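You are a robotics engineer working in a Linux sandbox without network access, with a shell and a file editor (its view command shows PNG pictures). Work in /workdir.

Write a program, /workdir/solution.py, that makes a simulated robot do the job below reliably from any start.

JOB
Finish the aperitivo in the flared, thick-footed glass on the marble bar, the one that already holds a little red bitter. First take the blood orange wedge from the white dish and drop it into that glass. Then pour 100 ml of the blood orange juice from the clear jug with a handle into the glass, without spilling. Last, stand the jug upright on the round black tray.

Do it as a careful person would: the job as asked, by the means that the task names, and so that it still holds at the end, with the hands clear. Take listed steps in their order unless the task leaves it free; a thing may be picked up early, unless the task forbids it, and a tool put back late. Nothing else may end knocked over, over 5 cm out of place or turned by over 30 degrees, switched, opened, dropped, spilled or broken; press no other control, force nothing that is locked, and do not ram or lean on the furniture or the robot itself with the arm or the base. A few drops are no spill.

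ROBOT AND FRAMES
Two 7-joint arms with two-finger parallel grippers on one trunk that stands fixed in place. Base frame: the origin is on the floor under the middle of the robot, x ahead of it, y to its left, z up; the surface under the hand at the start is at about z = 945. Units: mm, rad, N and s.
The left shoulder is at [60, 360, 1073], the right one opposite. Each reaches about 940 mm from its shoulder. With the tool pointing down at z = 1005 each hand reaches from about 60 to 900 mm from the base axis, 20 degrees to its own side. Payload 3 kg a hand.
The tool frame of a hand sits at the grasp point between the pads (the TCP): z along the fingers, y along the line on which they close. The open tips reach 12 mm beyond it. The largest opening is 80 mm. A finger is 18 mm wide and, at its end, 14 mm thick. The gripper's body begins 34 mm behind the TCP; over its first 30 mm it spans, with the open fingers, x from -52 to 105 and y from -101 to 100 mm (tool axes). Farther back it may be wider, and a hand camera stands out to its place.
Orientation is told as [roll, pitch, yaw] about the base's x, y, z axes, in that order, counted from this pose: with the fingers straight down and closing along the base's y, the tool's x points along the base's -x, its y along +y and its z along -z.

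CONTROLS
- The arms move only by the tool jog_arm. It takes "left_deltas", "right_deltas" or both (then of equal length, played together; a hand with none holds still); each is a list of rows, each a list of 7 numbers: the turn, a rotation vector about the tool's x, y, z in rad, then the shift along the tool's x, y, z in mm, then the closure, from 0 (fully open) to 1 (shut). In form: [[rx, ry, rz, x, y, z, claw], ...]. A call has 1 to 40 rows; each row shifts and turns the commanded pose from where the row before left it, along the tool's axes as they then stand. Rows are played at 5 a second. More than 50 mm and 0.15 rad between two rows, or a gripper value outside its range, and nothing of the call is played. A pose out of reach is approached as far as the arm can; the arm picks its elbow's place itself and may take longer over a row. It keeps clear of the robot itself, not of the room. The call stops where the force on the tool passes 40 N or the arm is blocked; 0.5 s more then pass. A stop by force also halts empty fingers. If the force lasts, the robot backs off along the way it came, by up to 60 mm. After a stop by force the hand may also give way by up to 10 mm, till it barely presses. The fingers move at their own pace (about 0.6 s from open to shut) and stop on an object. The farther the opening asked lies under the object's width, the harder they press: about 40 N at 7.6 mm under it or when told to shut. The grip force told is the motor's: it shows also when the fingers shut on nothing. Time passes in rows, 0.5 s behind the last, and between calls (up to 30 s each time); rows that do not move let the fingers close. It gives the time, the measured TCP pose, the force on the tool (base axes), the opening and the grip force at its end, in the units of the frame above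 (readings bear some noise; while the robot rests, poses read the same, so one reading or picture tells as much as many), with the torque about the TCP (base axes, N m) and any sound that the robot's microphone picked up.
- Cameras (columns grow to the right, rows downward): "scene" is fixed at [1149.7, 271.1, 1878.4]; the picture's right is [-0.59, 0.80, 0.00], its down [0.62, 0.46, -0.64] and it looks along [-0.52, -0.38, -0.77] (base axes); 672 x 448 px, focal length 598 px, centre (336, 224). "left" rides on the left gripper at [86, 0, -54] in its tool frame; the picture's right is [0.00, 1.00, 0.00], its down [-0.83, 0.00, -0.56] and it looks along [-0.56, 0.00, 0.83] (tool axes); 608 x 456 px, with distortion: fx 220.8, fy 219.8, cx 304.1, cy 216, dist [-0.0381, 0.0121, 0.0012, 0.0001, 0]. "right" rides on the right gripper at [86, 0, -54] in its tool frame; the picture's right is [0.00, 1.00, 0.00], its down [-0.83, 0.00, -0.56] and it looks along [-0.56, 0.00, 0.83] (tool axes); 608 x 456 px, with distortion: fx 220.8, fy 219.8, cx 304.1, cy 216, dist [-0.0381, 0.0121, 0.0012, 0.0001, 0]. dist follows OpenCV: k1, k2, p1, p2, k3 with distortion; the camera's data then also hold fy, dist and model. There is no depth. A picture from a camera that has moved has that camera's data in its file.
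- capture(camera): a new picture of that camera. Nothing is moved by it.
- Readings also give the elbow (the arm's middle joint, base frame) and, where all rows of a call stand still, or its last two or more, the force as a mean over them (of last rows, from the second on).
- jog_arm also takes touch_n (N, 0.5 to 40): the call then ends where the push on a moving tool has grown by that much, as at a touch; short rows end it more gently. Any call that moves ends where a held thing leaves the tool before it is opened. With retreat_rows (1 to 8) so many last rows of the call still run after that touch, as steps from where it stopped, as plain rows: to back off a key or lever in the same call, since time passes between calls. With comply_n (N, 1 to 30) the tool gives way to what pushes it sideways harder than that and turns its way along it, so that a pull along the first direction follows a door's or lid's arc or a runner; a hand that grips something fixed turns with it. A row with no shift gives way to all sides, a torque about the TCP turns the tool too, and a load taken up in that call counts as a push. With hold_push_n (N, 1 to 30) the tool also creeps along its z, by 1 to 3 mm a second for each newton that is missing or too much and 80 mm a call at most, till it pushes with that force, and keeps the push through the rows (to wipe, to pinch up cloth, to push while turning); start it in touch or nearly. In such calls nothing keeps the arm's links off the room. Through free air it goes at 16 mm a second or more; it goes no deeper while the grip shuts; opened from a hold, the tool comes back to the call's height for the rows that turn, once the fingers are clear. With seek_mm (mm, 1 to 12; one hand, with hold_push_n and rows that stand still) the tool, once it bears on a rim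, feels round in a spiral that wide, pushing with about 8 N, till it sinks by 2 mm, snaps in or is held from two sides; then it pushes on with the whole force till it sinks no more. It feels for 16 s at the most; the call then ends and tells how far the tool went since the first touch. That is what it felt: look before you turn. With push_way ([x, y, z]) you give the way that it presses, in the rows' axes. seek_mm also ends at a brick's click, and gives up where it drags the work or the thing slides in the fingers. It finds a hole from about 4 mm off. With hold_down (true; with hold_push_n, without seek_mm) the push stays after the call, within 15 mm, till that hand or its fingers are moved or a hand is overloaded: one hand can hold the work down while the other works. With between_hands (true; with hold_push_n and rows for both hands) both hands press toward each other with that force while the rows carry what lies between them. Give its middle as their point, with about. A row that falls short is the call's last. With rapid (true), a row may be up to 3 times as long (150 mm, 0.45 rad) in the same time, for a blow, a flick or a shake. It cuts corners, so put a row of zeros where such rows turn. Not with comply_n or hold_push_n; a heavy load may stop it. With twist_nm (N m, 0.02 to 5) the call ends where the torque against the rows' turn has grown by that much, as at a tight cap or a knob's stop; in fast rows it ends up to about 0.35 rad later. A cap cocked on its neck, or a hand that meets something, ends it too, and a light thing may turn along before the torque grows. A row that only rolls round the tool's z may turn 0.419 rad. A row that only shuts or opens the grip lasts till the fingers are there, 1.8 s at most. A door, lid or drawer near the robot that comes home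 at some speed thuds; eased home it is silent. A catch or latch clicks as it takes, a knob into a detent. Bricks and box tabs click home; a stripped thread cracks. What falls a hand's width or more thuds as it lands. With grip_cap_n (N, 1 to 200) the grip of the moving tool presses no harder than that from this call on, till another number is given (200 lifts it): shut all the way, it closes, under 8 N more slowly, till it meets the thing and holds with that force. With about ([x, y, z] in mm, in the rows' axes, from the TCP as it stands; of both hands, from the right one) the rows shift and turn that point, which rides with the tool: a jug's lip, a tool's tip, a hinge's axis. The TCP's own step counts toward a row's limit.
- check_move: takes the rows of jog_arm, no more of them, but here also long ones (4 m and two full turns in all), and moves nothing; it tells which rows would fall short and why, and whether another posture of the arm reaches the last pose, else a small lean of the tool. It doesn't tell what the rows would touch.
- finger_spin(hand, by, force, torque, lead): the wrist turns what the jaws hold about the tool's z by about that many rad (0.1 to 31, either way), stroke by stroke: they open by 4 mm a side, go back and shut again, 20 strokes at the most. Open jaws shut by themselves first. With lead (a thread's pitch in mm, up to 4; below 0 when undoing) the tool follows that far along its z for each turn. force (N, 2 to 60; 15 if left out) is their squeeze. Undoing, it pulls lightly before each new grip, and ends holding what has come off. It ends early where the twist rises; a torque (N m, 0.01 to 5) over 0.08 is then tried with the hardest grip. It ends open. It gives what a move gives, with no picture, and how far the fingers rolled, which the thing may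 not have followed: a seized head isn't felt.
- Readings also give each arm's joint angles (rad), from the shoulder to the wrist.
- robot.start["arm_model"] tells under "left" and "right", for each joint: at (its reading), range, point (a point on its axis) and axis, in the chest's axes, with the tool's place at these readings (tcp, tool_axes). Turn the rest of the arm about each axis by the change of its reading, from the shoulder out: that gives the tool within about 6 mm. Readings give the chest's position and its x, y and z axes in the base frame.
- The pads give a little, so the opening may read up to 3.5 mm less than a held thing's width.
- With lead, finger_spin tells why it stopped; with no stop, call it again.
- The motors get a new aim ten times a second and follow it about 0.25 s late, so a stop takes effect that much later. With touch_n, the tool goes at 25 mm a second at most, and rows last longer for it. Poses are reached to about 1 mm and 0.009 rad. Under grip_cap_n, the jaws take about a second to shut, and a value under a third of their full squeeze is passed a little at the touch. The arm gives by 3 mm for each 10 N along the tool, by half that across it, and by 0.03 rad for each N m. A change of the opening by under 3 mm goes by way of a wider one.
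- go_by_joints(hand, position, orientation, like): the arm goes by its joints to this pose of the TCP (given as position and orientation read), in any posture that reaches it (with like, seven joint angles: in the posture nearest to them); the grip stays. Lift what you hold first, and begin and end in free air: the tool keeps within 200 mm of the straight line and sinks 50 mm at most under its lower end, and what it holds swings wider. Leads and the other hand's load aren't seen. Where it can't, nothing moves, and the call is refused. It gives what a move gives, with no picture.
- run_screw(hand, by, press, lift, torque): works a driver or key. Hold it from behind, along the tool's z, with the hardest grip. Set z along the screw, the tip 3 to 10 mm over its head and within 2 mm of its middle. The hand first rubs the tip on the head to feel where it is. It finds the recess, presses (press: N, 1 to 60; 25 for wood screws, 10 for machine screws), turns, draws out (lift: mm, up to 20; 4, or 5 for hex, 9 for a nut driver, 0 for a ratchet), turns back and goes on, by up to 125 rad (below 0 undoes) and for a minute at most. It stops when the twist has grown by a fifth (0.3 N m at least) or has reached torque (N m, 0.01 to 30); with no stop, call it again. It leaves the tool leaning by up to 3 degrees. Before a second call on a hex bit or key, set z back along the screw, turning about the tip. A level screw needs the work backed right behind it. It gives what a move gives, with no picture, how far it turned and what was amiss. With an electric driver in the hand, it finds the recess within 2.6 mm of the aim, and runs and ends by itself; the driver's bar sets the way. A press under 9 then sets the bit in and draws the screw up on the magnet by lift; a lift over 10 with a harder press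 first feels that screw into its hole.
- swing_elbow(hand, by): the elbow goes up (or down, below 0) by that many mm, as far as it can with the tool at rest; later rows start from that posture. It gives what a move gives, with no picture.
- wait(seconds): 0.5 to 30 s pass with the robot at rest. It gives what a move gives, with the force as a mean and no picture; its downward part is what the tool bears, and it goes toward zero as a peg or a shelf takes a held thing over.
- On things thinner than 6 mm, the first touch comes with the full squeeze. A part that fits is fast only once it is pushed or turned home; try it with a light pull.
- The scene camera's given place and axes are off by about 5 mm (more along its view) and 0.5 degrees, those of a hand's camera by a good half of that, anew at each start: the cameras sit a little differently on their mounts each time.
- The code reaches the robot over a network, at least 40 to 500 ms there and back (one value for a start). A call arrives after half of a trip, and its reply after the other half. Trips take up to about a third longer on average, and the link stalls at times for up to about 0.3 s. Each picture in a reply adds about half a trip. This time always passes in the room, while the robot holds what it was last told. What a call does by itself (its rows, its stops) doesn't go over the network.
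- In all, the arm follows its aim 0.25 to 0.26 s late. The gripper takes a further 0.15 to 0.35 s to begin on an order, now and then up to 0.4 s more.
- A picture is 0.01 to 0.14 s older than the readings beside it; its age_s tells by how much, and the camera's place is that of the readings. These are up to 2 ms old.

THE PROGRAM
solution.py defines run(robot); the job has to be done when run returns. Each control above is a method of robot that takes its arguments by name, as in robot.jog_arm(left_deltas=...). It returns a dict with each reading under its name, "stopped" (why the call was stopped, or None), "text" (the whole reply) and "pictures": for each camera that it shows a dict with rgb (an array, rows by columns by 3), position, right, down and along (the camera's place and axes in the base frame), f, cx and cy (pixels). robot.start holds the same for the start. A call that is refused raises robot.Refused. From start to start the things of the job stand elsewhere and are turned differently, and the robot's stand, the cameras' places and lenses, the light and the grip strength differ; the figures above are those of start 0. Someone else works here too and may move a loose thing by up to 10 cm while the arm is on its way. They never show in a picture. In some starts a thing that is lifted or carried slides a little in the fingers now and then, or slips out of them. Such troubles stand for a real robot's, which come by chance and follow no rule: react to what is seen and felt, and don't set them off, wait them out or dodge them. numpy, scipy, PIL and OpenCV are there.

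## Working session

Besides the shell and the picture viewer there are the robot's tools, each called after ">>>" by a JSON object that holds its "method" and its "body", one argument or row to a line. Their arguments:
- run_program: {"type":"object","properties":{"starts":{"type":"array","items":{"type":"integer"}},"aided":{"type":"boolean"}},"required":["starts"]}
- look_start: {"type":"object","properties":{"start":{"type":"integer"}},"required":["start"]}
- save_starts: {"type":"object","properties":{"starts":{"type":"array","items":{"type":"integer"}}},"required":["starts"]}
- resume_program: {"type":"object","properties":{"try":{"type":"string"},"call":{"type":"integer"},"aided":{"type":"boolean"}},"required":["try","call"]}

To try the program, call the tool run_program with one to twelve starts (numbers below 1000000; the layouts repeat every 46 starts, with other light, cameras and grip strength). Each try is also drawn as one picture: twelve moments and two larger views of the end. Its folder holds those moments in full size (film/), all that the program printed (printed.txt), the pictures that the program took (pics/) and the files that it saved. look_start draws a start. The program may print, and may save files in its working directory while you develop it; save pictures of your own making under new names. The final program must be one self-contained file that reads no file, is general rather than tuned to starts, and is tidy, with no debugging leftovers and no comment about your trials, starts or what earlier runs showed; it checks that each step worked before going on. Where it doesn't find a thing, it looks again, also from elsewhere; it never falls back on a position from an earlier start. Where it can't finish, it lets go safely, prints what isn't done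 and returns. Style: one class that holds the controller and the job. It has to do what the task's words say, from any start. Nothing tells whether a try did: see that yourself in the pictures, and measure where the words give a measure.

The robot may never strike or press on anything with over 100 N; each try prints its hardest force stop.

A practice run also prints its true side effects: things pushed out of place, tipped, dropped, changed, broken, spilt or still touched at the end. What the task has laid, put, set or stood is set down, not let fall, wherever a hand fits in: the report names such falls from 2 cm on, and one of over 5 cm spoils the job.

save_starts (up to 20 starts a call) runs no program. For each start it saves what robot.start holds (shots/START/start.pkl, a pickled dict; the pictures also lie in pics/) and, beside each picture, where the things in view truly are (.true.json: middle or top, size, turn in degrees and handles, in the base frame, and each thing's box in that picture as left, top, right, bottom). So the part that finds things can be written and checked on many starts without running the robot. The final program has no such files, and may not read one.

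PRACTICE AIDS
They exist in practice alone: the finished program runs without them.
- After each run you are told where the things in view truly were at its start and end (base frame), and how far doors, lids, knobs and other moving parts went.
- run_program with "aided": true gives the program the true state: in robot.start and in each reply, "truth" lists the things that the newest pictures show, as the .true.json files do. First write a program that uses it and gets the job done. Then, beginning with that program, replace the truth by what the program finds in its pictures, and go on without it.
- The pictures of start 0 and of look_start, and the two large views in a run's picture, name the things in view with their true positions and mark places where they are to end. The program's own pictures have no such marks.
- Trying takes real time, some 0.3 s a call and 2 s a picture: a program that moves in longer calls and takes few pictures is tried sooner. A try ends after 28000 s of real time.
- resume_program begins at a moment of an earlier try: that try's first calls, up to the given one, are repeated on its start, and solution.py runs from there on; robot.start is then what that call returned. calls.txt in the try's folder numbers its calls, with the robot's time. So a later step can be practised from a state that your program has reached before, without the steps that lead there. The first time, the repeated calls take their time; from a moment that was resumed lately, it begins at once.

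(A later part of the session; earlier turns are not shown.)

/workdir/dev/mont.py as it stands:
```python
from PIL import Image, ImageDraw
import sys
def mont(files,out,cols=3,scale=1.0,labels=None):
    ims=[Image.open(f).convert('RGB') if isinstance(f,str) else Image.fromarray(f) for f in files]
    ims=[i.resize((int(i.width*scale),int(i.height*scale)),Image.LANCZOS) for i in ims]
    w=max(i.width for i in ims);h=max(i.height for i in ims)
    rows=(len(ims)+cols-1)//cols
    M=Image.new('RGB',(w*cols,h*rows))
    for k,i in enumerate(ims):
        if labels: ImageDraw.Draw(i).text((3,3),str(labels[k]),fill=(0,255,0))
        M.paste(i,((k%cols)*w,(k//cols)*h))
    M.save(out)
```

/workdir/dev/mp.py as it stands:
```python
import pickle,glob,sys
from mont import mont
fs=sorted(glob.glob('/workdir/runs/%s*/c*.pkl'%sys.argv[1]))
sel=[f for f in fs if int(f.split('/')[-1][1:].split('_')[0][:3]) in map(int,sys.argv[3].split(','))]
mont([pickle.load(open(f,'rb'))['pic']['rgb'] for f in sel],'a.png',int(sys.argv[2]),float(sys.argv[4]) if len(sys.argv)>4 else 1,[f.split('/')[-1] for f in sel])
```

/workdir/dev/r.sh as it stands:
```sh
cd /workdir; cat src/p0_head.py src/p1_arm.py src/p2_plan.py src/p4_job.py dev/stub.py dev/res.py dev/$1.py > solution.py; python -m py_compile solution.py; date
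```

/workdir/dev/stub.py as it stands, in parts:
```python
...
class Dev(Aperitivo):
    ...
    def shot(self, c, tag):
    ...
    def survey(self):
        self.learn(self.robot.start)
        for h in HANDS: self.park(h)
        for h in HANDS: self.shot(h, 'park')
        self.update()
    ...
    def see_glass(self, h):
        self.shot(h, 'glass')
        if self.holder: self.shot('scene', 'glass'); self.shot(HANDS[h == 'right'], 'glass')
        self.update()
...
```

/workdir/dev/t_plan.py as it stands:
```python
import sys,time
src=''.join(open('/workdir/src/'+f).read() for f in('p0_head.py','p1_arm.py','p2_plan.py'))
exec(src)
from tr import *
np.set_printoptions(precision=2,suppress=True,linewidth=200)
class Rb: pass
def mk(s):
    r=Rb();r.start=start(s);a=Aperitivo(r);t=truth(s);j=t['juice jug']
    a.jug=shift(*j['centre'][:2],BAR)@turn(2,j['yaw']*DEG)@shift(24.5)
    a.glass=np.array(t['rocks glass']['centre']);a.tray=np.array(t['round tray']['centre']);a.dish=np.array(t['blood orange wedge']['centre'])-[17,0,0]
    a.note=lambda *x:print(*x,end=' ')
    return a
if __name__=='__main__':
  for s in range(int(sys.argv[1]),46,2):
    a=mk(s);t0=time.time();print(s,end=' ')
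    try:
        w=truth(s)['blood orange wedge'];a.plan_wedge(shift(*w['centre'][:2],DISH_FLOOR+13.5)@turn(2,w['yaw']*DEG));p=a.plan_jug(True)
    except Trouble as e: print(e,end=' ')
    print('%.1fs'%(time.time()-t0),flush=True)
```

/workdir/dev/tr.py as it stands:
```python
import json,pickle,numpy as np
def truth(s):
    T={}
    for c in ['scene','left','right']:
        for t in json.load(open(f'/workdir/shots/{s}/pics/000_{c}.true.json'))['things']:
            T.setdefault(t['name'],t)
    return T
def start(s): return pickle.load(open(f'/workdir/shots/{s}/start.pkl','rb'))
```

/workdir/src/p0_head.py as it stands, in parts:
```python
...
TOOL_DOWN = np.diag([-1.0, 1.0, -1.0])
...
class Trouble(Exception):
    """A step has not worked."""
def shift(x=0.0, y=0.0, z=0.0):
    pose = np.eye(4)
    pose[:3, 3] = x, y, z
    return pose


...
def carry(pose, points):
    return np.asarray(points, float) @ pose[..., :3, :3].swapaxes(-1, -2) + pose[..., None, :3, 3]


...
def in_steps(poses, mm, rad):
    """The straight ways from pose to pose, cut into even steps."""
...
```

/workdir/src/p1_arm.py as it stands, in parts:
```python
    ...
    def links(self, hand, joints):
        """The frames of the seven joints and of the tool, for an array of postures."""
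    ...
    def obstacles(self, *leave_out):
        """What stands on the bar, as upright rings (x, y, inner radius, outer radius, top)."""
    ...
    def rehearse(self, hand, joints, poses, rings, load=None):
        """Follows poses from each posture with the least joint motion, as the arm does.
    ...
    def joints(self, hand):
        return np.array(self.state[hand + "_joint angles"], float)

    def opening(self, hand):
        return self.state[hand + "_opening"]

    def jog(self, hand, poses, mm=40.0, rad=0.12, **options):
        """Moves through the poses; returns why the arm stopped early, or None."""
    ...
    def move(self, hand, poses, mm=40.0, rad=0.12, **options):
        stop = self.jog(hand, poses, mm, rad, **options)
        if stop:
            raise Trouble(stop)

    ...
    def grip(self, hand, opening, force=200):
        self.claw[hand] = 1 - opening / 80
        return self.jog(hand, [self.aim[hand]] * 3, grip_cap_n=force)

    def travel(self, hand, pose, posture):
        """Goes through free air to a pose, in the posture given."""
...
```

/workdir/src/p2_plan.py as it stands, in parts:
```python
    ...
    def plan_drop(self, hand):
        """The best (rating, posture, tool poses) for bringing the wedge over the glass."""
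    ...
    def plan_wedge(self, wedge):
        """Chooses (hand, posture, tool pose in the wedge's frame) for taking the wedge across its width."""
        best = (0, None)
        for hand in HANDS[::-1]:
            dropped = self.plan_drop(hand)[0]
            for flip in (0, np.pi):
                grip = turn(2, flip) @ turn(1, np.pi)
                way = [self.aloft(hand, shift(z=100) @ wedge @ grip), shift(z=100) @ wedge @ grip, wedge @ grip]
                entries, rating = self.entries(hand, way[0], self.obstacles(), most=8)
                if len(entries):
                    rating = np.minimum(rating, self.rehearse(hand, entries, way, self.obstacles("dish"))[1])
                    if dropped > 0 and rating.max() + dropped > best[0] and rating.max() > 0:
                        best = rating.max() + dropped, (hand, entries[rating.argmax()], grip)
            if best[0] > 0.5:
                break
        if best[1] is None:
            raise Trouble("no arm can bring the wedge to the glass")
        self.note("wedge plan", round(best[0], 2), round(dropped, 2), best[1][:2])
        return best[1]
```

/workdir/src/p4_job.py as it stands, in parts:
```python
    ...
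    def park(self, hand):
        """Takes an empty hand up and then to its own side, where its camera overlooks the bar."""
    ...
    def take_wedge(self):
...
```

View /workdir/dev/a.png

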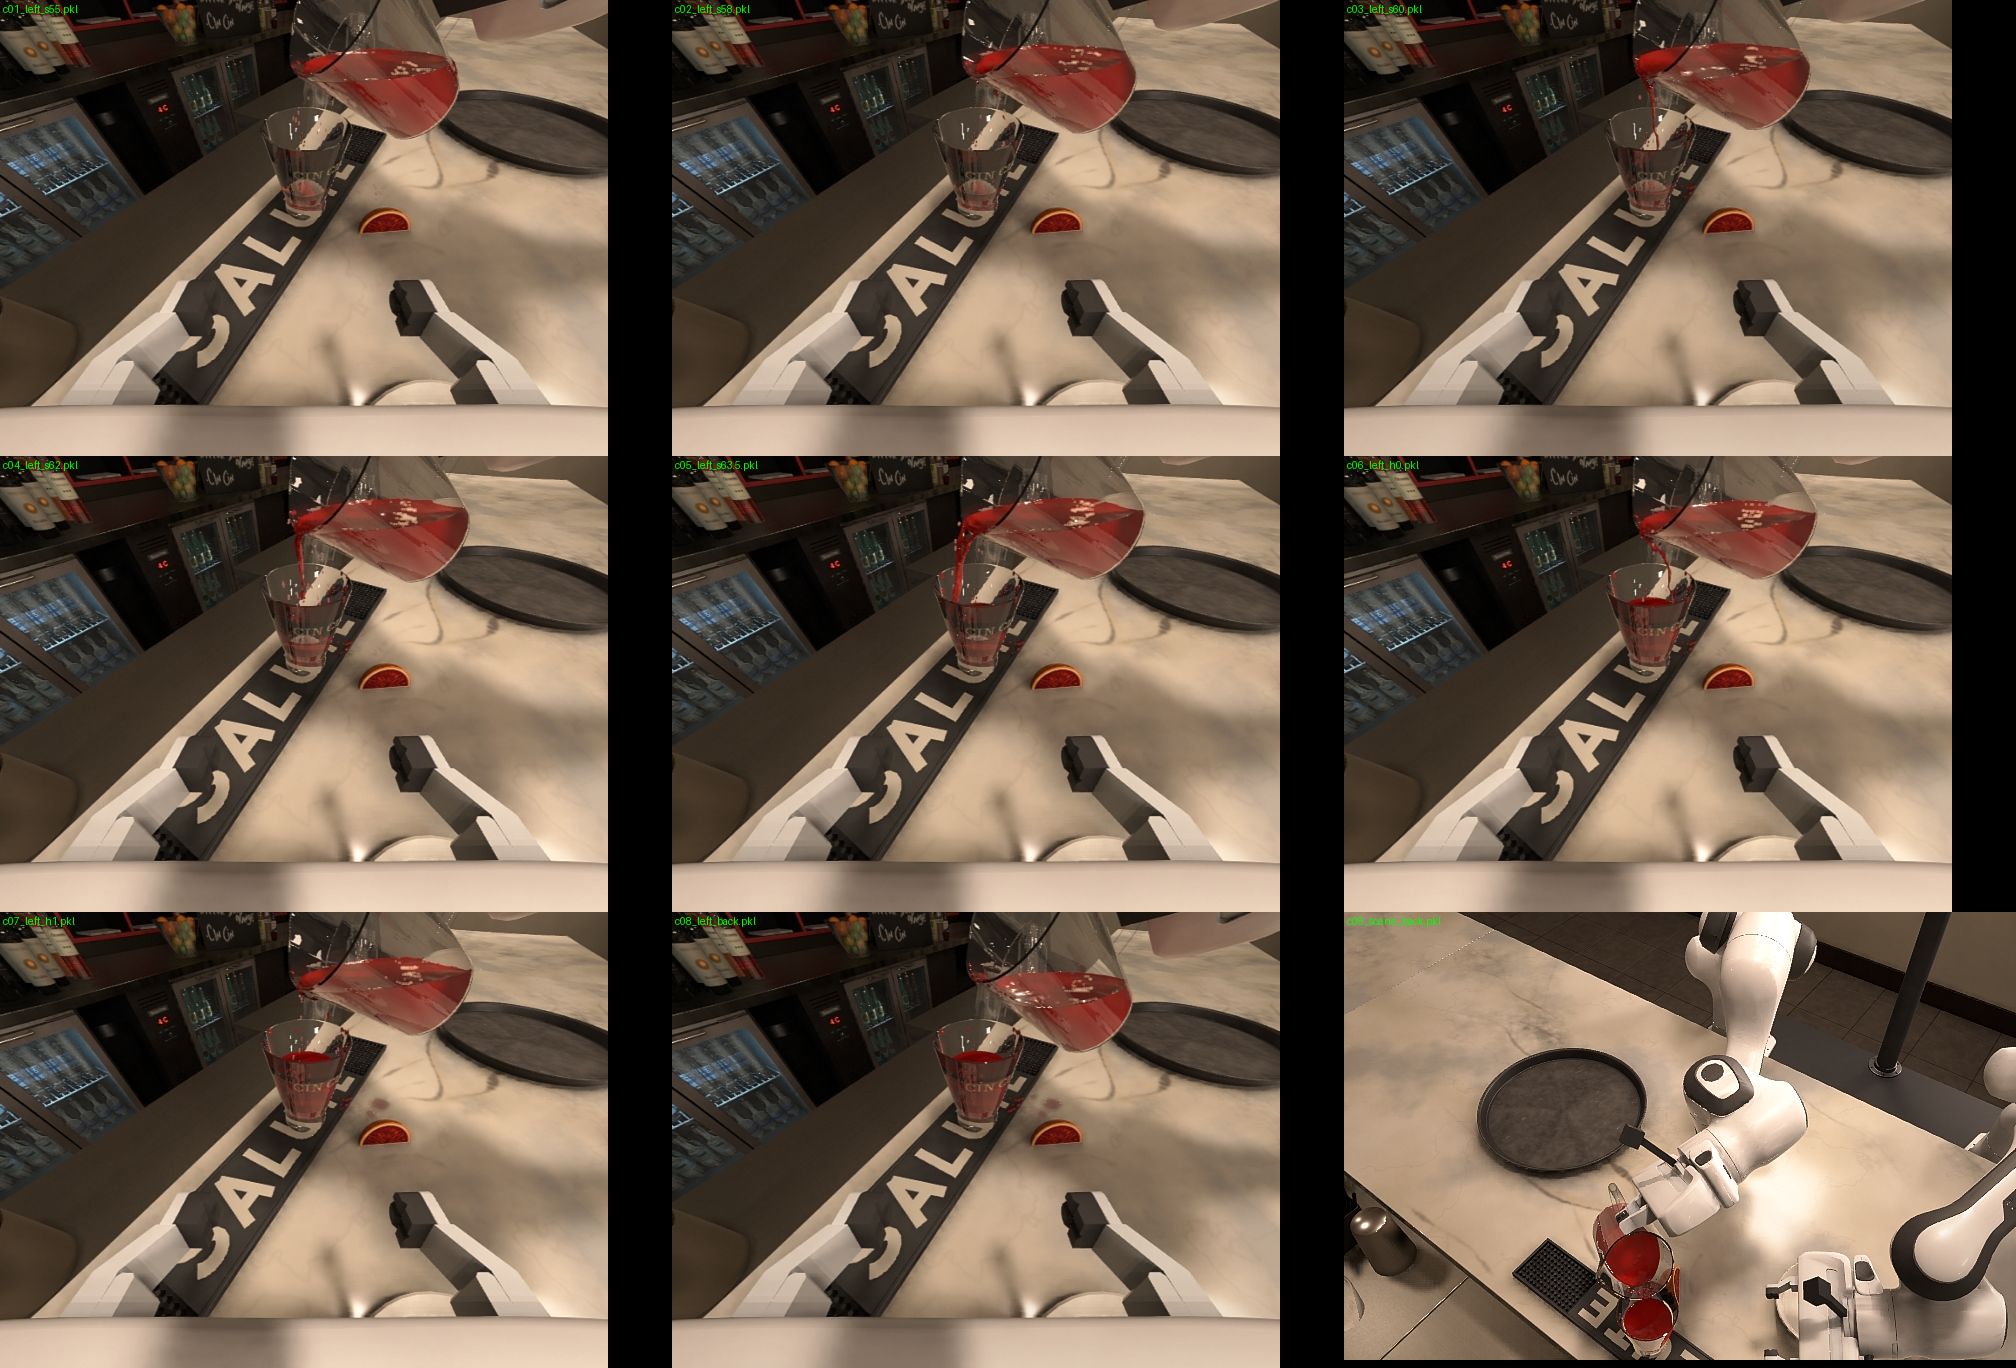

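```bash
cd /workdir/dev; ls -la --time-style=full-iso ../runs/017_start0 | cut -c43- | head -20; ls ../runs/017_start0/film; python mp.py 016 3 4,5,6,7,8,9,10,11,12 1; python - <<'E'
import pickle,glob,numpy as np
from t_plan import *
for f in sorted(glob.glob('../runs/016_start0/c0[5-9]*.pkl')):
    d=pickle.load(open(f,'rb'));s=d['state'];w=d['truth']['blood orange wedge']
    P=shift(*s['left_position']);P[:3,:3]=Rotation.from_euler("xyz", s["left_orientation"]).as_matrix() @ TOOL_DOWN
    print(f[-20:],s['time'],s['left_opening'],s['left_finger_force'],w['centre'],w['yaw'],w['tilt'],w['foot_top_z'],carry(np.linalg.inv(P),[w['centre']]),s['left_contact_force'])
E
```

```text
21 19:26:53.658593297 +0000 .
21 19:13:32.648396960 +0000 ..
21 19:19:13.698205614 +0000 c01_left_s55.pkl
21 19:19:49.511517210 +0000 c02_left_s58.pkl
21 19:20:45.344633782 +0000 c03_left_s60.pkl
21 19:21:35.193668220 +0000 c04_left_s62.pkl
21 19:22:14.443782371 +0000 c05_left_s63.5.pkl
21 19:23:14.781185844 +0000 c06_left_h0.pkl
21 19:24:12.844356864 +0000 c07_left_h1.pkl
21 19:24:56.434587259 +0000 c08_left_back.pkl
21 19:25:58.019142815 +0000 c09_scene_back.pkl
01 00:00:00.000000000 +0000 calls.txt
21 19:26:53.630593296 +0000 film
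01 00:00:00.000000000 +0000 film.png
21 19:25:57.991569307 +0000 pics
21 19:25:58.019142815 +0000 printed.txt
21 19:13:32.655050052 +0000 solution.py
00_0s.png
01_12s.png
02_19s.png
03_34s.png
04_39s.png
05_53s.png
06_59s.png
07_73s.png
08_80s.png
09_92s.png
10_100s.png
11_100s.png
art0/c05_left_wg.pkl 18.9 30.0 10.3 [688.0, 210.0, 966.0] -90.0 1 [950.0, 982.0] [[-0.09  0.1  -2.7 ]] [0.8, 0.3, -0.9]
art0/c06_left_wl.pkl 23.3 30.0 10.6 [662.0, 217.0, 1206.0] -90.0 1 [1190.0, 1221.0] [[-0.1  -0.79 -2.9 ]] [0.6, 0.0, -0.8]
0/c07_left_glass.pkl 27.8 26.1 8.3 [803.0, 54.0, 1224.0] 157.0 56 [1186.0, 1262.0] [[-0.5   1.23  4.68]] [0.1, 0.0, -0.4]
0/c08_left_glass.pkl 30.3 26.1 8.2 [887.0, 19.0, 1116.0] 157.0 56 [1077.0, 1154.0] [[-0.7   1.13  5.44]] [-0.3, 0.0, 0.1]
0/c09_left_glass.pkl 31.6 26.1 8.5 [887.0, 20.0, 1090.0] 157.0 56 [1052.0, 1129.0] [[-1.22  0.31  4.71]] [-0.1, -0.1, 0.3]
```

View /workdir/dev/a.png

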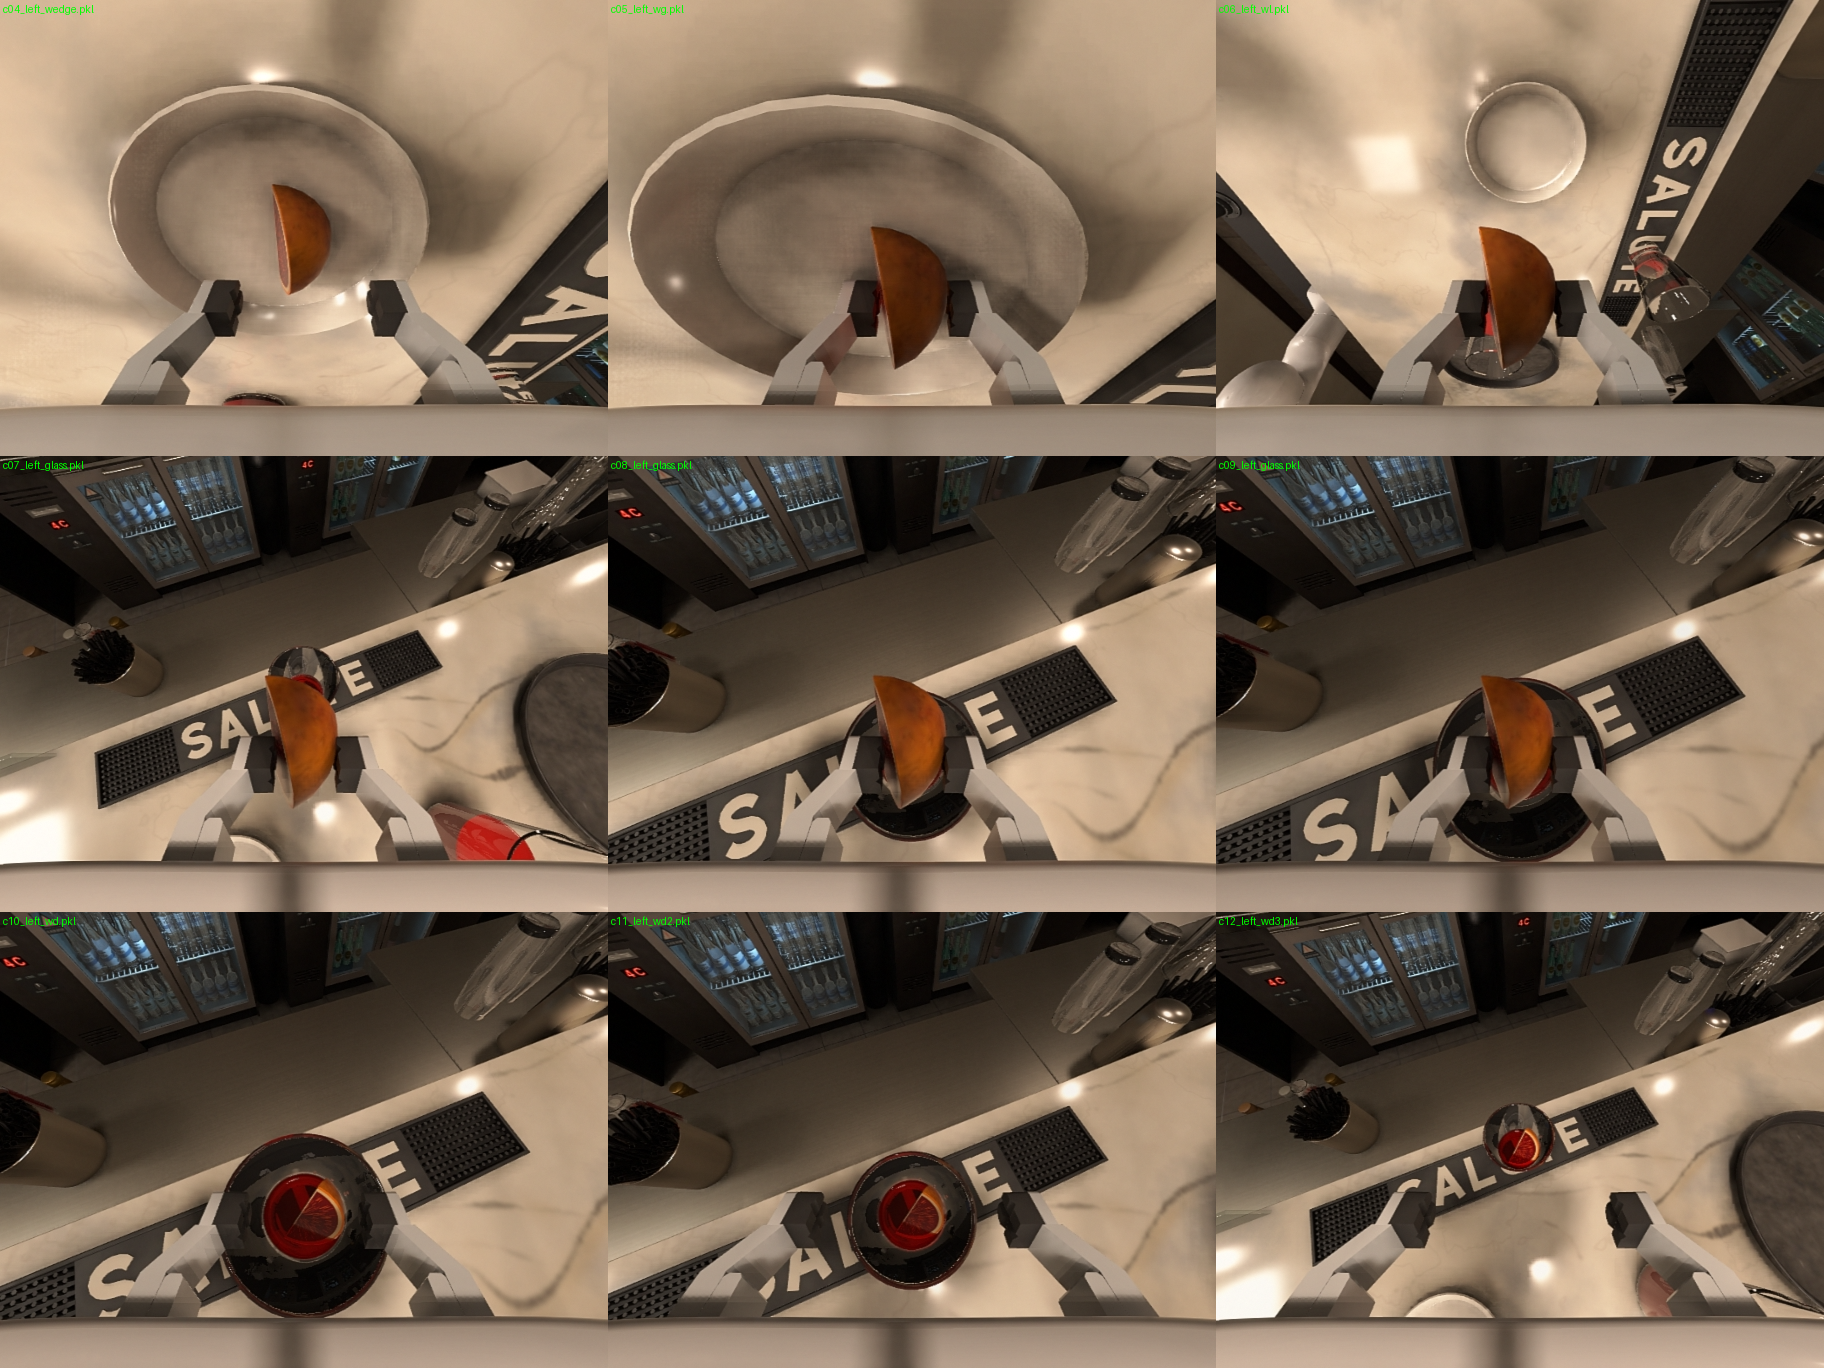

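```bash
cd /workdir/dev; python - <<'E'
from PIL import Image
import numpy as np
from mont import mont
fs=['02_19s','03_34s','04_39s','05_53s']
mont([np.array(Image.open(f'../runs/017_start0/film/{f}.png').convert('RGB').crop((200,220,600,448))) for f in fs],'a.png',2,2,fs)
E
head -36 ../runs/017_start0/calls.txt | tr '\n' ';'; echo; head -36 ../runs/016_start0/calls.txt | tr '\n' ';'
```

```text
1 1.7 s go_by_joints;2 3.8 s go_by_joints;3 4.0 s capture;4 4.2 s capture;5 6.1 s jog_arm;6 8.9 s go_by_joints;7 10.4 s jog_arm;8 10.5 s capture;9 11.7 s jog_arm;10 11.7 s capture;11 12.7 s jog_arm;12 13.5 s jog_arm;13 15.4 s jog_arm;14 18.9 s jog_arm;15 18.9 s capture;16 20.3 s jog_arm;17 21.8 s jog_arm;18 23.2 s jog_arm;19 23.4 s capture;20 26.4 s go_by_joints;21 27.2 s jog_arm;22 27.4 s capture;23 29.7 s jog_arm;24 29.9 s capture;25 31.0 s jog_arm;26 31.1 s capture;27 34.0 s jog_arm;28 34.1 s capture;29 35.4 s jog_arm;30 37.2 s jog_arm;31 37.4 s capture;32 39.1 s jog_arm;33 39.1 s capture;34 43.0 s go_by_joints;35 47.1 s jog_arm;36 50.7 s go_by_joints;
1 1.7 s go_by_joints;2 3.8 s go_by_joints;3 4.0 s capture;4 4.2 s capture;5 6.1 s jog_arm;6 8.8 s go_by_joints;7 10.3 s jog_arm;8 10.4 s capture;9 11.6 s jog_arm;10 11.7 s capture;11 12.7 s jog_arm;12 13.5 s jog_arm;13 15.4 s jog_arm;14 18.9 s jog_arm;15 19.0 s capture;16 20.4 s jog_arm;17 21.9 s jog_arm;18 23.3 s jog_arm;19 23.5 s capture;20 26.9 s go_by_joints;21 27.8 s jog_arm;22 27.9 s capture;23 30.3 s jog_arm;24 30.4 s capture;25 31.6 s jog_arm;26 31.7 s capture;27 33.5 s jog_arm;28 33.6 s capture;29 34.8 s jog_arm;30 36.8 s jog_arm;31 37.0 s capture;32 38.7 s jog_arm;33 38.8 s capture;34 42.9 s go_by_joints;35 47.0 s jog_arm;36 50.8 s go_by_joints;
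```

View /workdir/dev/a.png

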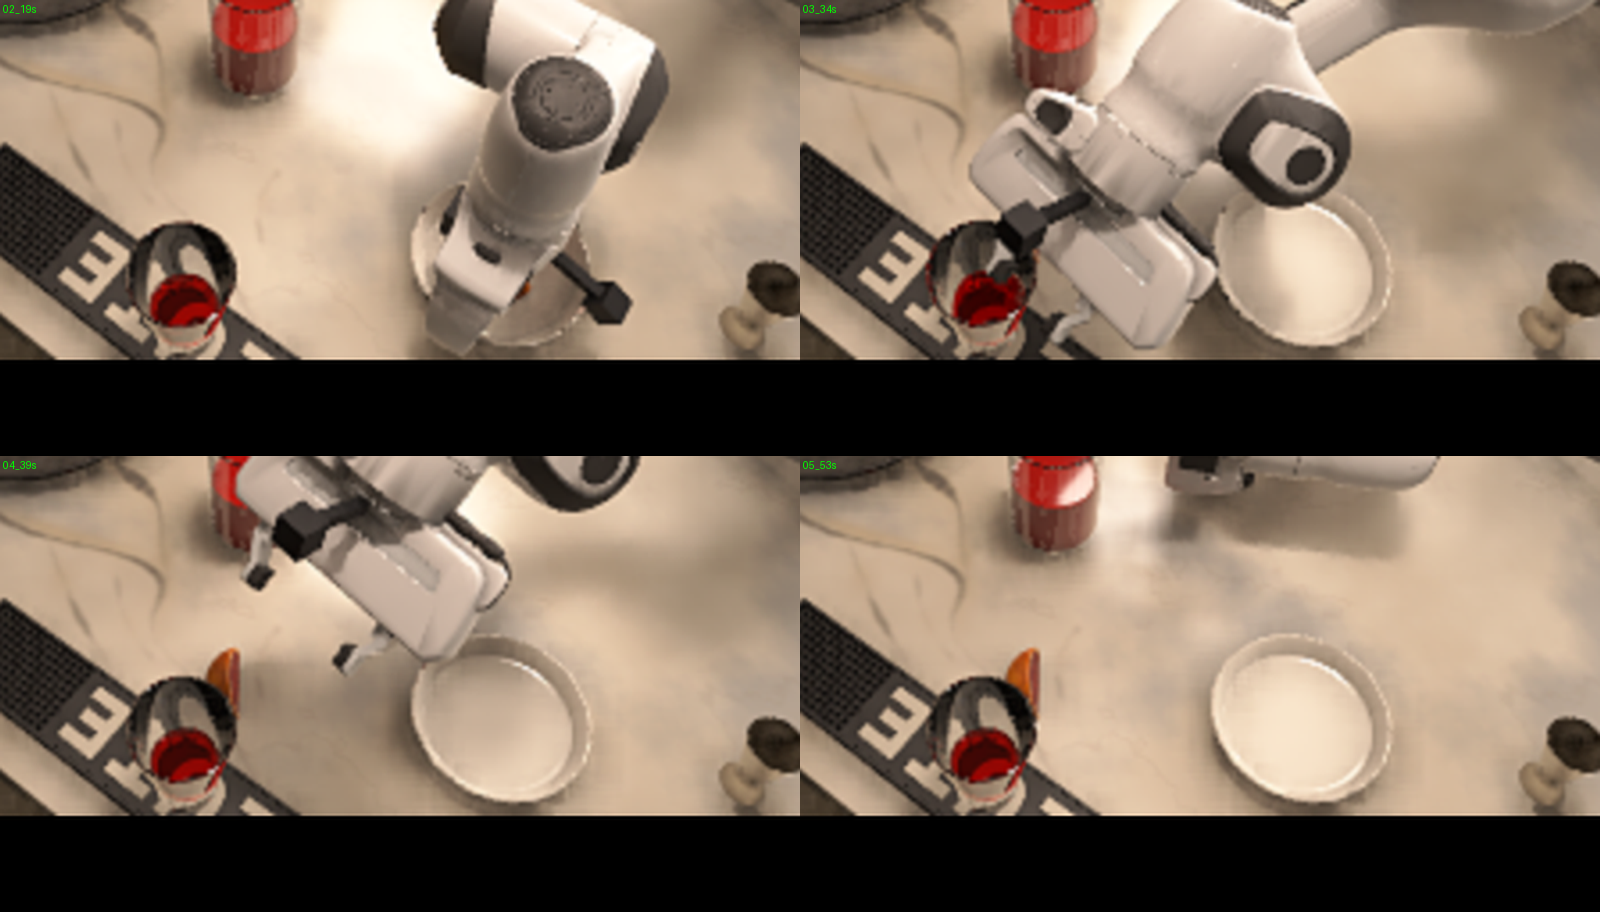

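```bash
cd /workdir; cat > dev/e13.py <<'E'
class W(Dev):
    def log(s,hand,tag,stop=None):
        print('%.1f'%s.state['time'],tag,s.opening(hand),s.state[hand+'_finger_force'],stop or '', [v for k,v in s.state.items() if 'sound' in k or 'heard' in k])
    def garnish(s):
        hand=s.take_wedge()
        high=s.aim[hand];q=s.joints(hand)
        rating, posture, way = s.plan_drop(hand)
        r=s.rehearse(hand,q,[high,*way],s.obstacles())[1][0];print('jog rating',round(r,2))
        try:
            if r>0.1:
                steps=in_steps([high,way[0]],15,0.06)
                for k in range(0,len(steps),10):
                    st=s.jog(hand,steps[k:k+10]);s.log(hand,'jog',st)
                    if st: raise Trouble(st)
                s.shot(hand,'wj')
                s.travel(hand,high,q);s.log(hand,'travel back')
            s.travel(hand, way[0], posture);s.log(hand,'travel')
        except Trouble as e:
            s.log(hand,'T',e);print(s.state['text'][:600]);s.shot(hand,'wlost');s.park(hand);s.shot(hand,'wlost');s.shot('scene','lost');return
        planned = s.glass
        for pose in way:
            s.move(hand, [shift(*(s.glass - planned)[:2]) @ pose], mm=20);s.log(hand,'way')
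            if pose is not way[1]: s.see_glass(hand)
        s.grip(hand, 50)
        s.move(hand, [shift(z=40) @ s.aim[hand]], mm=20)
        s.move(hand, [shift(*(s.glass - planned)[:2]) @ way[0]])
        s.shot(hand, "wd3")
def run(robot):
    a=W(robot);a.survey()
    try: a.garnish()
    except Trouble as e: print('TROUBLE',e)
E
sed -i 's/self.note("wedge plan", round(best\[0\], 2), round(dropped, 2), best\[1\]\[:2\])/self.note("wedge plan", round(best[0], 2), best[1][0])/' src/p2_plan.py
sh dev/r.sh e13
```

```text
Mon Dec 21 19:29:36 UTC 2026
```

>>> {"method": "run_program", "body": {
  "starts": [0,1,2,3,4,5],
  "aided": true
}}

```text
start 0: the program ran to its end; ended at 53 s after 35 calls; force stops 0; side effects: none; picture: runs/018_start0/film.png
truly, at the start (base frame, mm): blood orange wedge middle [688.0, 210.0, 966.0], turned -90.0 degrees; rocks glass middle [888.0, 21.0, 1014.0], turned -118.0 degrees; juice jug middle [596.0, -103.0, 1020.0], turned 6.0 degrees; round tray middle [603.0, -436.0, 957.0], turned 163.0 degrees
truly, at the end (base frame, mm): blood orange wedge middle [880.0, 6.0, 1011.0], turned 123.0 degrees; rocks glass middle [888.0, 21.0, 1014.0], turned -118.0 degrees; juice jug middle [596.0, -103.0, 1020.0], turned 6.0 degrees; round tray middle [603.0, -436.0, 957.0], turned 163.0 degrees; bar mat middle [892.0, 62.0, 951.0], turned -90.0 degrees; garnish dish middle [671.0, 210.0, 957.0], turned -90.0 degrees
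5 wedge plan 1.41 left
12   wedge wedge [688.0, 210.0, 966.0] -90.0 0 in tool [-0.5 -0.6 99. ]
14   wedge wedge [688.0, 210.0, 966.0] -90.0 0 in tool [-0.93  0.27 32.6 ]
18 descent None
21 gripped 29.9
21   wg wedge [688.0, 210.0, 966.0] -90.0 1 in tool [-0.4 -0.2 -2. ]
26 lifted 29.9
26   wl wedge [662.0, 216.0, 1205.0] -90.0 1 in tool [-0.99 -0.7  -1.8 ]
jog rating 0.33
28.6 jog 29.9 10.1  []
31.4 jog 29.9 10.6  []
34.0 jog 29.9 10.0  []
35.9 jog 29.9 9.7  []
36   wj wedge [799.0, 57.0, 1227.0] 158.0 55 in tool [-0.81 -0.88 -1.32]
39.7 travel back 29.9 10.3  []
43.5 travel 26.9 8.3  []
44.3 way 26.9 8.4  []
46.8 way 26.9 8.8  []
47.9 way 26.9 9.3  []
52   wd3 wedge [880.0, 6.0, 1011.0] 123.0 86 in tool [-124.38   19.03  199.29]

start 1: the program ran to its end; ended at 50 s after 30 calls; force stops 0; side effects: none; picture: runs/018_start1/film.png
truly, at the start (base frame, mm): blood orange wedge middle [627.0, 265.0, 966.0], turned -90.0 degrees; rocks glass middle [888.0, 21.0, 1014.0], turned -118.0 degrees; juice jug middle [473.0, 82.0, 1020.0], turned 58.0 degrees; round tray middle [563.0, -376.0, 957.0], turned 93.0 degrees; garnish dish middle [610.0, 265.0, 957.0], turned -90.0 degrees; jigger middle [530.0, 465.0, 986.0], turned -90.0 degrees
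truly, at the end (base frame, mm): blood orange wedge middle [817.0, 45.0, 966.0], turned 151.0 degrees; rocks glass middle [888.0, 21.0, 1014.0], turned -118.0 degrees; juice jug middle [473.0, 82.0, 1020.0], turned 58.0 degrees; round tray middle [563.0, -376.0, 957.0], turned 93.0 degrees
5 wedge plan 1.39 left
12   wedge wedge [627.0, 265.0, 966.0] -90.0 0 in tool [ 0.3  -0.39 98.1 ]
13   wedge wedge [627.0, 265.0, 966.0] -90.0 0 in tool [ 0.3   0.83 33.3 ]
18 descent None
21 gripped 30.4
21   wg wedge [628.0, 265.0, 966.0] -89.0 1 in tool [ 0.4 -0.3 -2.9]
26 lifted 30.3
26   wl wedge [626.0, 266.0, 1204.0] -90.0 9 in tool [-0.3 -1.8  0. ]
jog rating 0.5
29.7 jog 29.4 9.3  []
32.6 jog 29.2 9.9  []
35.7 jog 29.2 9.8  []
37.7 jog 29.2 9.7  []
38   wj wedge [805.0, 59.0, 1226.0] 159.0 56 in tool [-0.26 -3.33  0.1 ]
41.3 travel back 29.2 9.2  []
44.3 T 17.3 0.0 stopped (left hand): the held thing left the tool; the commanded pose is now the measured one ['thud']
time: 44.3
left_position: [800.6, 68.3, 1220.5]
left_orientation: [-0.009, 0.908, 2.827]
left_contact_force: [0.8, -0.5, 0.3]
left_moment: [-0.04, 0.03, 0.04]
left_opening: 17.3
left_finger_force: 0.0
left_joint angles: [-0.171, 0.45, 0.644, 1.522, -0.71, 0.398, -2.618]
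left_elbow: [264.6, 345.2, 1329.5]
right_position: [350.8, -449.5, 1400.0]
right_orientation: [0.0, -0.003, -0.002]
right_contact_force: [0.8, -0.3, 0.9]
right_moment: [-0.03, -0.02, -0.03]
right_opening: 79.7
right_finger_force: 0.0
right_joint angles: [-0.3, -0.588, 0.0, 1.761, 0.002, 1.965, -0.298]
right_elbow: [-42.3, -327.
44   wlost wedge [817.0, 45.0, 966.0] 151.0 14 in tool [-186.58   18.65  174.42]
49   wlost wedge [817.0, 45.0, 966.0] 151.0 14 in tool [-467.5  -404.06  435.02]

start 2: the program ran to its end; ended at 42 s after 30 calls; force stops 0; side effects: wedge is still touched; juice jug is still touched; picture: runs/018_start2/film.png
truly, at the start (base frame, mm): blood orange wedge middle [677.0, 346.0, 966.0], turned -90.0 degrees; rocks glass middle [938.0, 71.0, 1014.0], turned -118.0 degrees; juice jug middle [606.0, 79.0, 1020.0], turned 50.0 degrees; round tray middle [553.0, -372.0, 957.0], turned -110.0 degrees; garnish dish middle [660.0, 346.0, 957.0], turned -90.0 degrees; jigger middle [580.0, 546.0, 986.0], turned -90.0 degrees
truly, at the end (base frame, mm): blood orange wedge middle [933.0, 75.0, 1125.0], turned 148.0 degrees; rocks glass middle [938.0, 71.0, 1014.0], turned -118.0 degrees; juice jug middle [606.0, 79.0, 1020.0], turned 50.0 degrees; round tray middle [553.0, -372.0, 957.0], turned -110.0 degrees; bar mat middle [942.0, 112.0, 951.0], turned -90.0 degrees; long straw middle [1134.0, 369.0, 898.0], turned -44.0 degrees; long straw middle [1146.0, 361.0, 898.0], turned -48.0 degrees; garnish dish middle [660.0, 346.0, 957.0], turned -90.0 degrees; long straw middle [1133.0, 380.0, 898.0], turned -94.0 degrees; long straw middle [1153.0, 367.0, 899.0], turned -102.0 degrees; long straw middle [1165.0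, 358.0, 897.0], turned -65.0 degrees; long straw middle [1127.0, 386.0, 898.0], turned -95.0 degrees; long straw middle [1166.0, 369.0, 902.0], turned -61.0 degrees; long straw middle [1145.0, 381.0, 896.0], turned -45.0 degrees; long straw middle [1173.0, 360.0, 897.0], turned -84.0 degrees; long straw middle [1152.0, 375.0, 894.0], turned -42.0 degrees
4 wedge plan 1.25 left
9   wedge wedge [677.0, 346.0, 966.0] -90.0 0 in tool [-0.31 -1.9  97.6 ]
11   wedge wedge [677.0, 346.0, 966.0] -90.0 0 in tool [-1.04 -2.4  32.4 ]
14 descent None
16 gripped 30.1
16   wg wedge [677.0, 346.0, 966.0] -90.0 1 in tool [ 1.79  0.1  -3.2 ]
20 lifted 30.1
20   wl wedge [676.0, 347.0, 1207.0] -90.0 1 in tool [ 1.8  0.2 -2.9]
jog rating 0.3
23.4 jog 30.1 11.1  []
25.9 jog 30.1 11.1  []
28.5 jog 30.1 11.5  []
31.0 jog 30.1 11.3  []
31   wj wedge [849.0, 126.0, 1211.0] 147.0 65 in tool [ 1.64 -0.06 -2.89]
34.4 travel back 30.1 11.3  []
37.8 travel 30.0 10.8  []
38.6 way 30.0 10.8  []
40.7 way 30.0 10.9  []
TROUBLE stopped in row 2 (left hand): the arm was blocked (forearm on something outside); the commanded pose is now the measured one

start 3: the program ran to its end; ended at 58 s after 35 calls; force stops 0; side effects: none; picture: runs/018_start3/film.png
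truly, at the start (base frame, mm): blood orange wedge middle [626.0, 84.0, 966.0], turned -90.0 degrees; rocks glass middle [888.0, -29.0, 1014.0], turned -118.0 degrees; juice jug middle [780.0, -202.0, 1020.0], turned 88.0 degrees; round tray middle [542.0, -528.0, 957.0], turned -120.0 degrees; jigger middle [530.0, 284.0, 986.0], turned -90.0 degrees
truly, at the end (base frame, mm): blood orange wedge middle [882.0, -43.0, 1008.0], turned 96.0 degrees; rocks glass middle [888.0, -29.0, 1014.0], turned -118.0 degrees; juice jug middle [780.0, -202.0, 1020.0], turned 88.0 degrees; round tray middle [542.0, -528.0, 957.0], turned -120.0 degrees; bar mat middle [892.0, 12.0, 951.0], turned -90.0 degrees; garnish dish middle [610.0, 84.0, 957.0], turned -90.0 degrees
4 wedge plan 1.37 left
12   wedge wedge [626.0, 84.0, 966.0] -90.0 0 in tool [ 0.5  0.1 97.9]
14   wedge wedge [626.0, 84.0, 966.0] -90.0 0 in tool [ 0.2  -0.13 32.8 ]
18 descent None
22 gripped 29.9
22   wg wedge [626.0, 84.0, 966.0] -90.0 0 in tool [-0.2  -0.41 -2.7 ]
27 lifted 29.9
27   wl wedge [617.0, 88.0, 1207.0] -90.0 0 in tool [-0.2 -0.4 -2. ]
jog rating 0.43
30.7 jog 29.9 10.0  []
33.5 jog 29.9 9.9  []
36.3 jog 29.9 10.1  []
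38.4 jog 29.9 10.1  []
38   wj wedge [801.0, 11.0, 1229.0] 155.0 55 in tool [ 0.05  0.3  -2.55]
42.5 travel back 30.0 9.6  []
46.5 travel 30.0 9.7  []
47.5 way 30.0 9.5  []
50.4 way 30.0 9.6  []
51.7 way 30.0 9.7  []
58   wd3 wedge [882.0, -43.0, 1008.0] 96.0 103 in tool [-126.     11.99  203.16]

start 4: the program ran to its end; ended at 39 s after 29 calls; force stops 0; side effects: none; picture: runs/018_start4/film.png
truly, at the start (base frame, mm): blood orange wedge middle [488.0, 260.0, 966.0], turned -90.0 degrees; rocks glass middle [888.0, 71.0, 1014.0], turned -118.0 degrees; juice jug middle [713.0, 74.0, 1020.0], turned -90.0 degrees; round tray middle [621.0, -300.0, 957.0], turned 14.0 degrees; garnish dish middle [472.0, 260.0, 957.0], turned -90.0 degrees; jigger middle [392.0, 460.0, 986.0], turned -90.0 degrees
truly, at the end (base frame, mm): blood orange wedge middle [883.0, 56.0, 1010.0], turned 128.0 degrees; rocks glass middle [888.0, 71.0, 1014.0], turned -118.0 degrees; juice jug middle [713.0, 74.0, 1020.0], turned -90.0 degrees; round tray middle [621.0, -300.0, 957.0], turned 14.0 degrees; bar mat middle [892.0, 112.0, 951.0], turned -90.0 degrees
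4 wedge plan 1.04 left
12   wedge wedge [488.0, 260.0, 966.0] -90.0 0 in tool [ 0.39  1.09 96.7 ]
13   wedge wedge [488.0, 260.0, 966.0] -90.0 0 in tool [ 0.13  1.9  32.99]
17 descent None
20 gripped 30.2
20   wg wedge [488.0, 260.0, 966.0] -90.0 0 in tool [-0.78  0.09 -3.2 ]
25 lifted 30.2
25   wl wedge [490.0, 257.0, 1207.0] -90.0 0 in tool [-0.69  0.3  -2.9 ]
jog rating 0.06
29.7 travel 29.3 9.8  []
30.6 way 29.3 9.7  []
33.2 way 29.3 10.4  []
34.3 way 29.3 9.9  []
39   wd3 wedge [883.0, 56.0, 1010.0] 128.0 89 in tool [-126.35   13.96  200.17]

start 5: the program ran to its end; ended at 44 s after 34 calls; force stops 0; side effects: none; picture: runs/018_start5/film.png
truly, at the start (base frame, mm): blood orange wedge middle [627.0, 327.0, 966.0], turned -90.0 degrees; rocks glass middle [888.0, 21.0, 1014.0], turned -118.0 degrees; juice jug middle [631.0, 124.0, 1020.0], turned 106.0 degrees; round tray middle [551.0, -206.0, 957.0], turned 153.0 degrees; garnish dish middle [610.0, 327.0, 957.0], turned -90.0 degrees
truly, at the end (base frame, mm): blood orange wedge middle [889.0, 4.0, 1011.0], turned 155.0 degrees; rocks glass middle [888.0, 21.0, 1014.0], turned -118.0 degrees; juice jug middle [631.0, 124.0, 1020.0], turned 106.0 degrees; round tray middle [551.0, -206.0, 957.0], turned 153.0 degrees; bar mat middle [892.0, 62.0, 951.0], turned -90.0 degrees
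3 wedge plan 1.36 left
10   wedge wedge [627.0, 327.0, 966.0] -90.0 0 in tool [-3.1  -1.48 97.  ]
11   wedge wedge [627.0, 327.0, 966.0] -90.0 0 in tool [-1.4  -2.46 31.7 ]
15 descent None
18 gripped 30.1
18   wg wedge [626.0, 327.0, 966.0] -90.0 0 in tool [ 0.4  0.2 -2.7]
22 lifted 30.1
22   wl wedge [627.0, 328.0, 1206.0] -90.0 0 in tool [ 0.4  0.1 -2.2]
jog rating 0.35
24.7 jog 30.1 10.7  []
27.4 jog 30.1 11.0  []
29.6 jog 30.1 11.2  []
30   wj wedge [793.0, 9.0, 1228.0] -172.0 55 in tool [ 0.07  0.82 -2.53]
32.3 travel back 30.1 10.7  []
34.8 travel 30.1 10.9  []
35.6 way 30.1 10.1  []
38.1 way 30.0 10.7  []
39.1 way 30.0 10.3  []
44   wd3 wedge [889.0, 4.0, 1011.0] 155.0 86 in tool [-125.29   16.53  198.67]
```

```bash
cd /workdir; for d in runs/01[89]* runs/02*; do echo $d; stat -c %y $d/solution.py $d/film.png $d/printed.txt; done
```

```text
runs/018_start0
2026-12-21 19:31:07.960832021 +0000
1970-01-01 00:00:00.000000000 +0000
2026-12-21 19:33:03.028866722 +0000
runs/018_start1
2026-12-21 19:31:06.473533889 +0000
1970-01-01 00:00:00.000000000 +0000
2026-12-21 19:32:48.112817331 +0000
runs/018_start2
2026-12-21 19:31:52.112335209 +0000
1970-01-01 00:00:00.000000000 +0000
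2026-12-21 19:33:21.102613253 +0000
runs/018_start3
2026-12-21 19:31:06.521962006 +0000
1970-01-01 00:00:00.000000000 +0000
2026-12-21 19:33:10.541182705 +0000
runs/018_start4
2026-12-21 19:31:08.366882237 +0000
1970-01-01 00:00:00.000000000 +0000
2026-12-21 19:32:36.981793875 +0000
runs/018_start5
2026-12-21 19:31:51.177925385 +0000
1970-01-01 00:00:00.000000000 +0000
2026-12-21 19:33:30.308841746 +0000
runs/02*stat: cannot statx 'runs/02*/solution.py': No such file or directory
stat: cannot statx 'runs/02*/film.png': No such file or directory
stat: cannot statx 'runs/02*/printed.txt': No such file or directory
```

```bash
cd /workdir/dev; ls ../runs/018_start2 ../runs/018_start2/film; python - <<'E'
import pickle,glob,numpy as np
from t_plan import *
a=mk(2)
f=sorted(glob.glob('../runs/018_start2/c0*.pkl'))[-1];print(f)
s=pickle.load(open(f,'rb'))['state'];q=np.array(s['left_joint angles']);print(q,s['left_position'],s['left_elbow'])
r,p,way=a.plan_drop('left');print(r,p,way[0][:3,3],way[2][:3])
for w in (way[:2],way):
    j,r=a.rehearse('left',q,w,a.obstacles());print(j,r);print(a.links('left',j)[0,:,:3,3])
print(a.jug[:3,3])
E
cp ../runs/018_start2/film/11* a.png
```

```text
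../runs/018_start2:
c01_right_park.pkl
c02_left_park.pkl
c03_left_wedge.pkl
c04_left_wedge.pkl
c05_left_wg.pkl
c06_left_wl.pkl
c07_left_wj.pkl
c08_left_glass.pkl
calls.txt
film
film.png
pics
printed.txt
solution.py

../runs/018_start2/film:
00_0s.png
01_6s.png
02_6s.png
03_11s.png
04_16s.png
05_23s.png
06_23s.png
07_29s.png
08_34s.png
09_41s.png
10_41s.png
11_42s.png
../runs/018_start2/c08_left_glass.pkl
[-0.53  0.81  1.07  1.46 -0.78  0.17 -3.06] [851.3, 127.0, 1211.3] [315.7, 427.5, 1266.0]
0.37139545207015545 [-0.53  0.8   1.05  1.47 -0.77  0.15 -3.07] [ 850.8   126.87 1210.49] [[   0.35   -0.55    0.76  934.2 ]
 [  -0.23   -0.84   -0.5    72.25]
 [   0.91    0.     -0.42 1094.  ]]
[[-0.14  1.2   0.96  0.87 -0.78  0.26 -3.25]] [0.37]
[[  60.    360.   1073.1 ]
 [  60.    360.   1073.1 ]
 [  60.    360.   1073.1 ]
 [ 377.91  336.07 1143.96]
 [ 741.07  187.43 1127.1 ]
 [ 741.07  187.43 1127.1 ]
 [ 934.17   72.37 1118.88]]
[[-0.14  1.22  0.94  0.89 -0.8   0.22 -3.24]] [0.37]
[[  60.    360.   1073.1 ]
 [  60.    360.   1073.1 ]
 [  60.    360.   1073.1 ]
 [ 379.9   337.79 1135.01]
 [ 741.43  187.88 1102.13]
 [ 741.43  187.88 1102.13]
 [ 934.2    72.25 1094.  ]]
[621.75  97.77 945.  ]
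```

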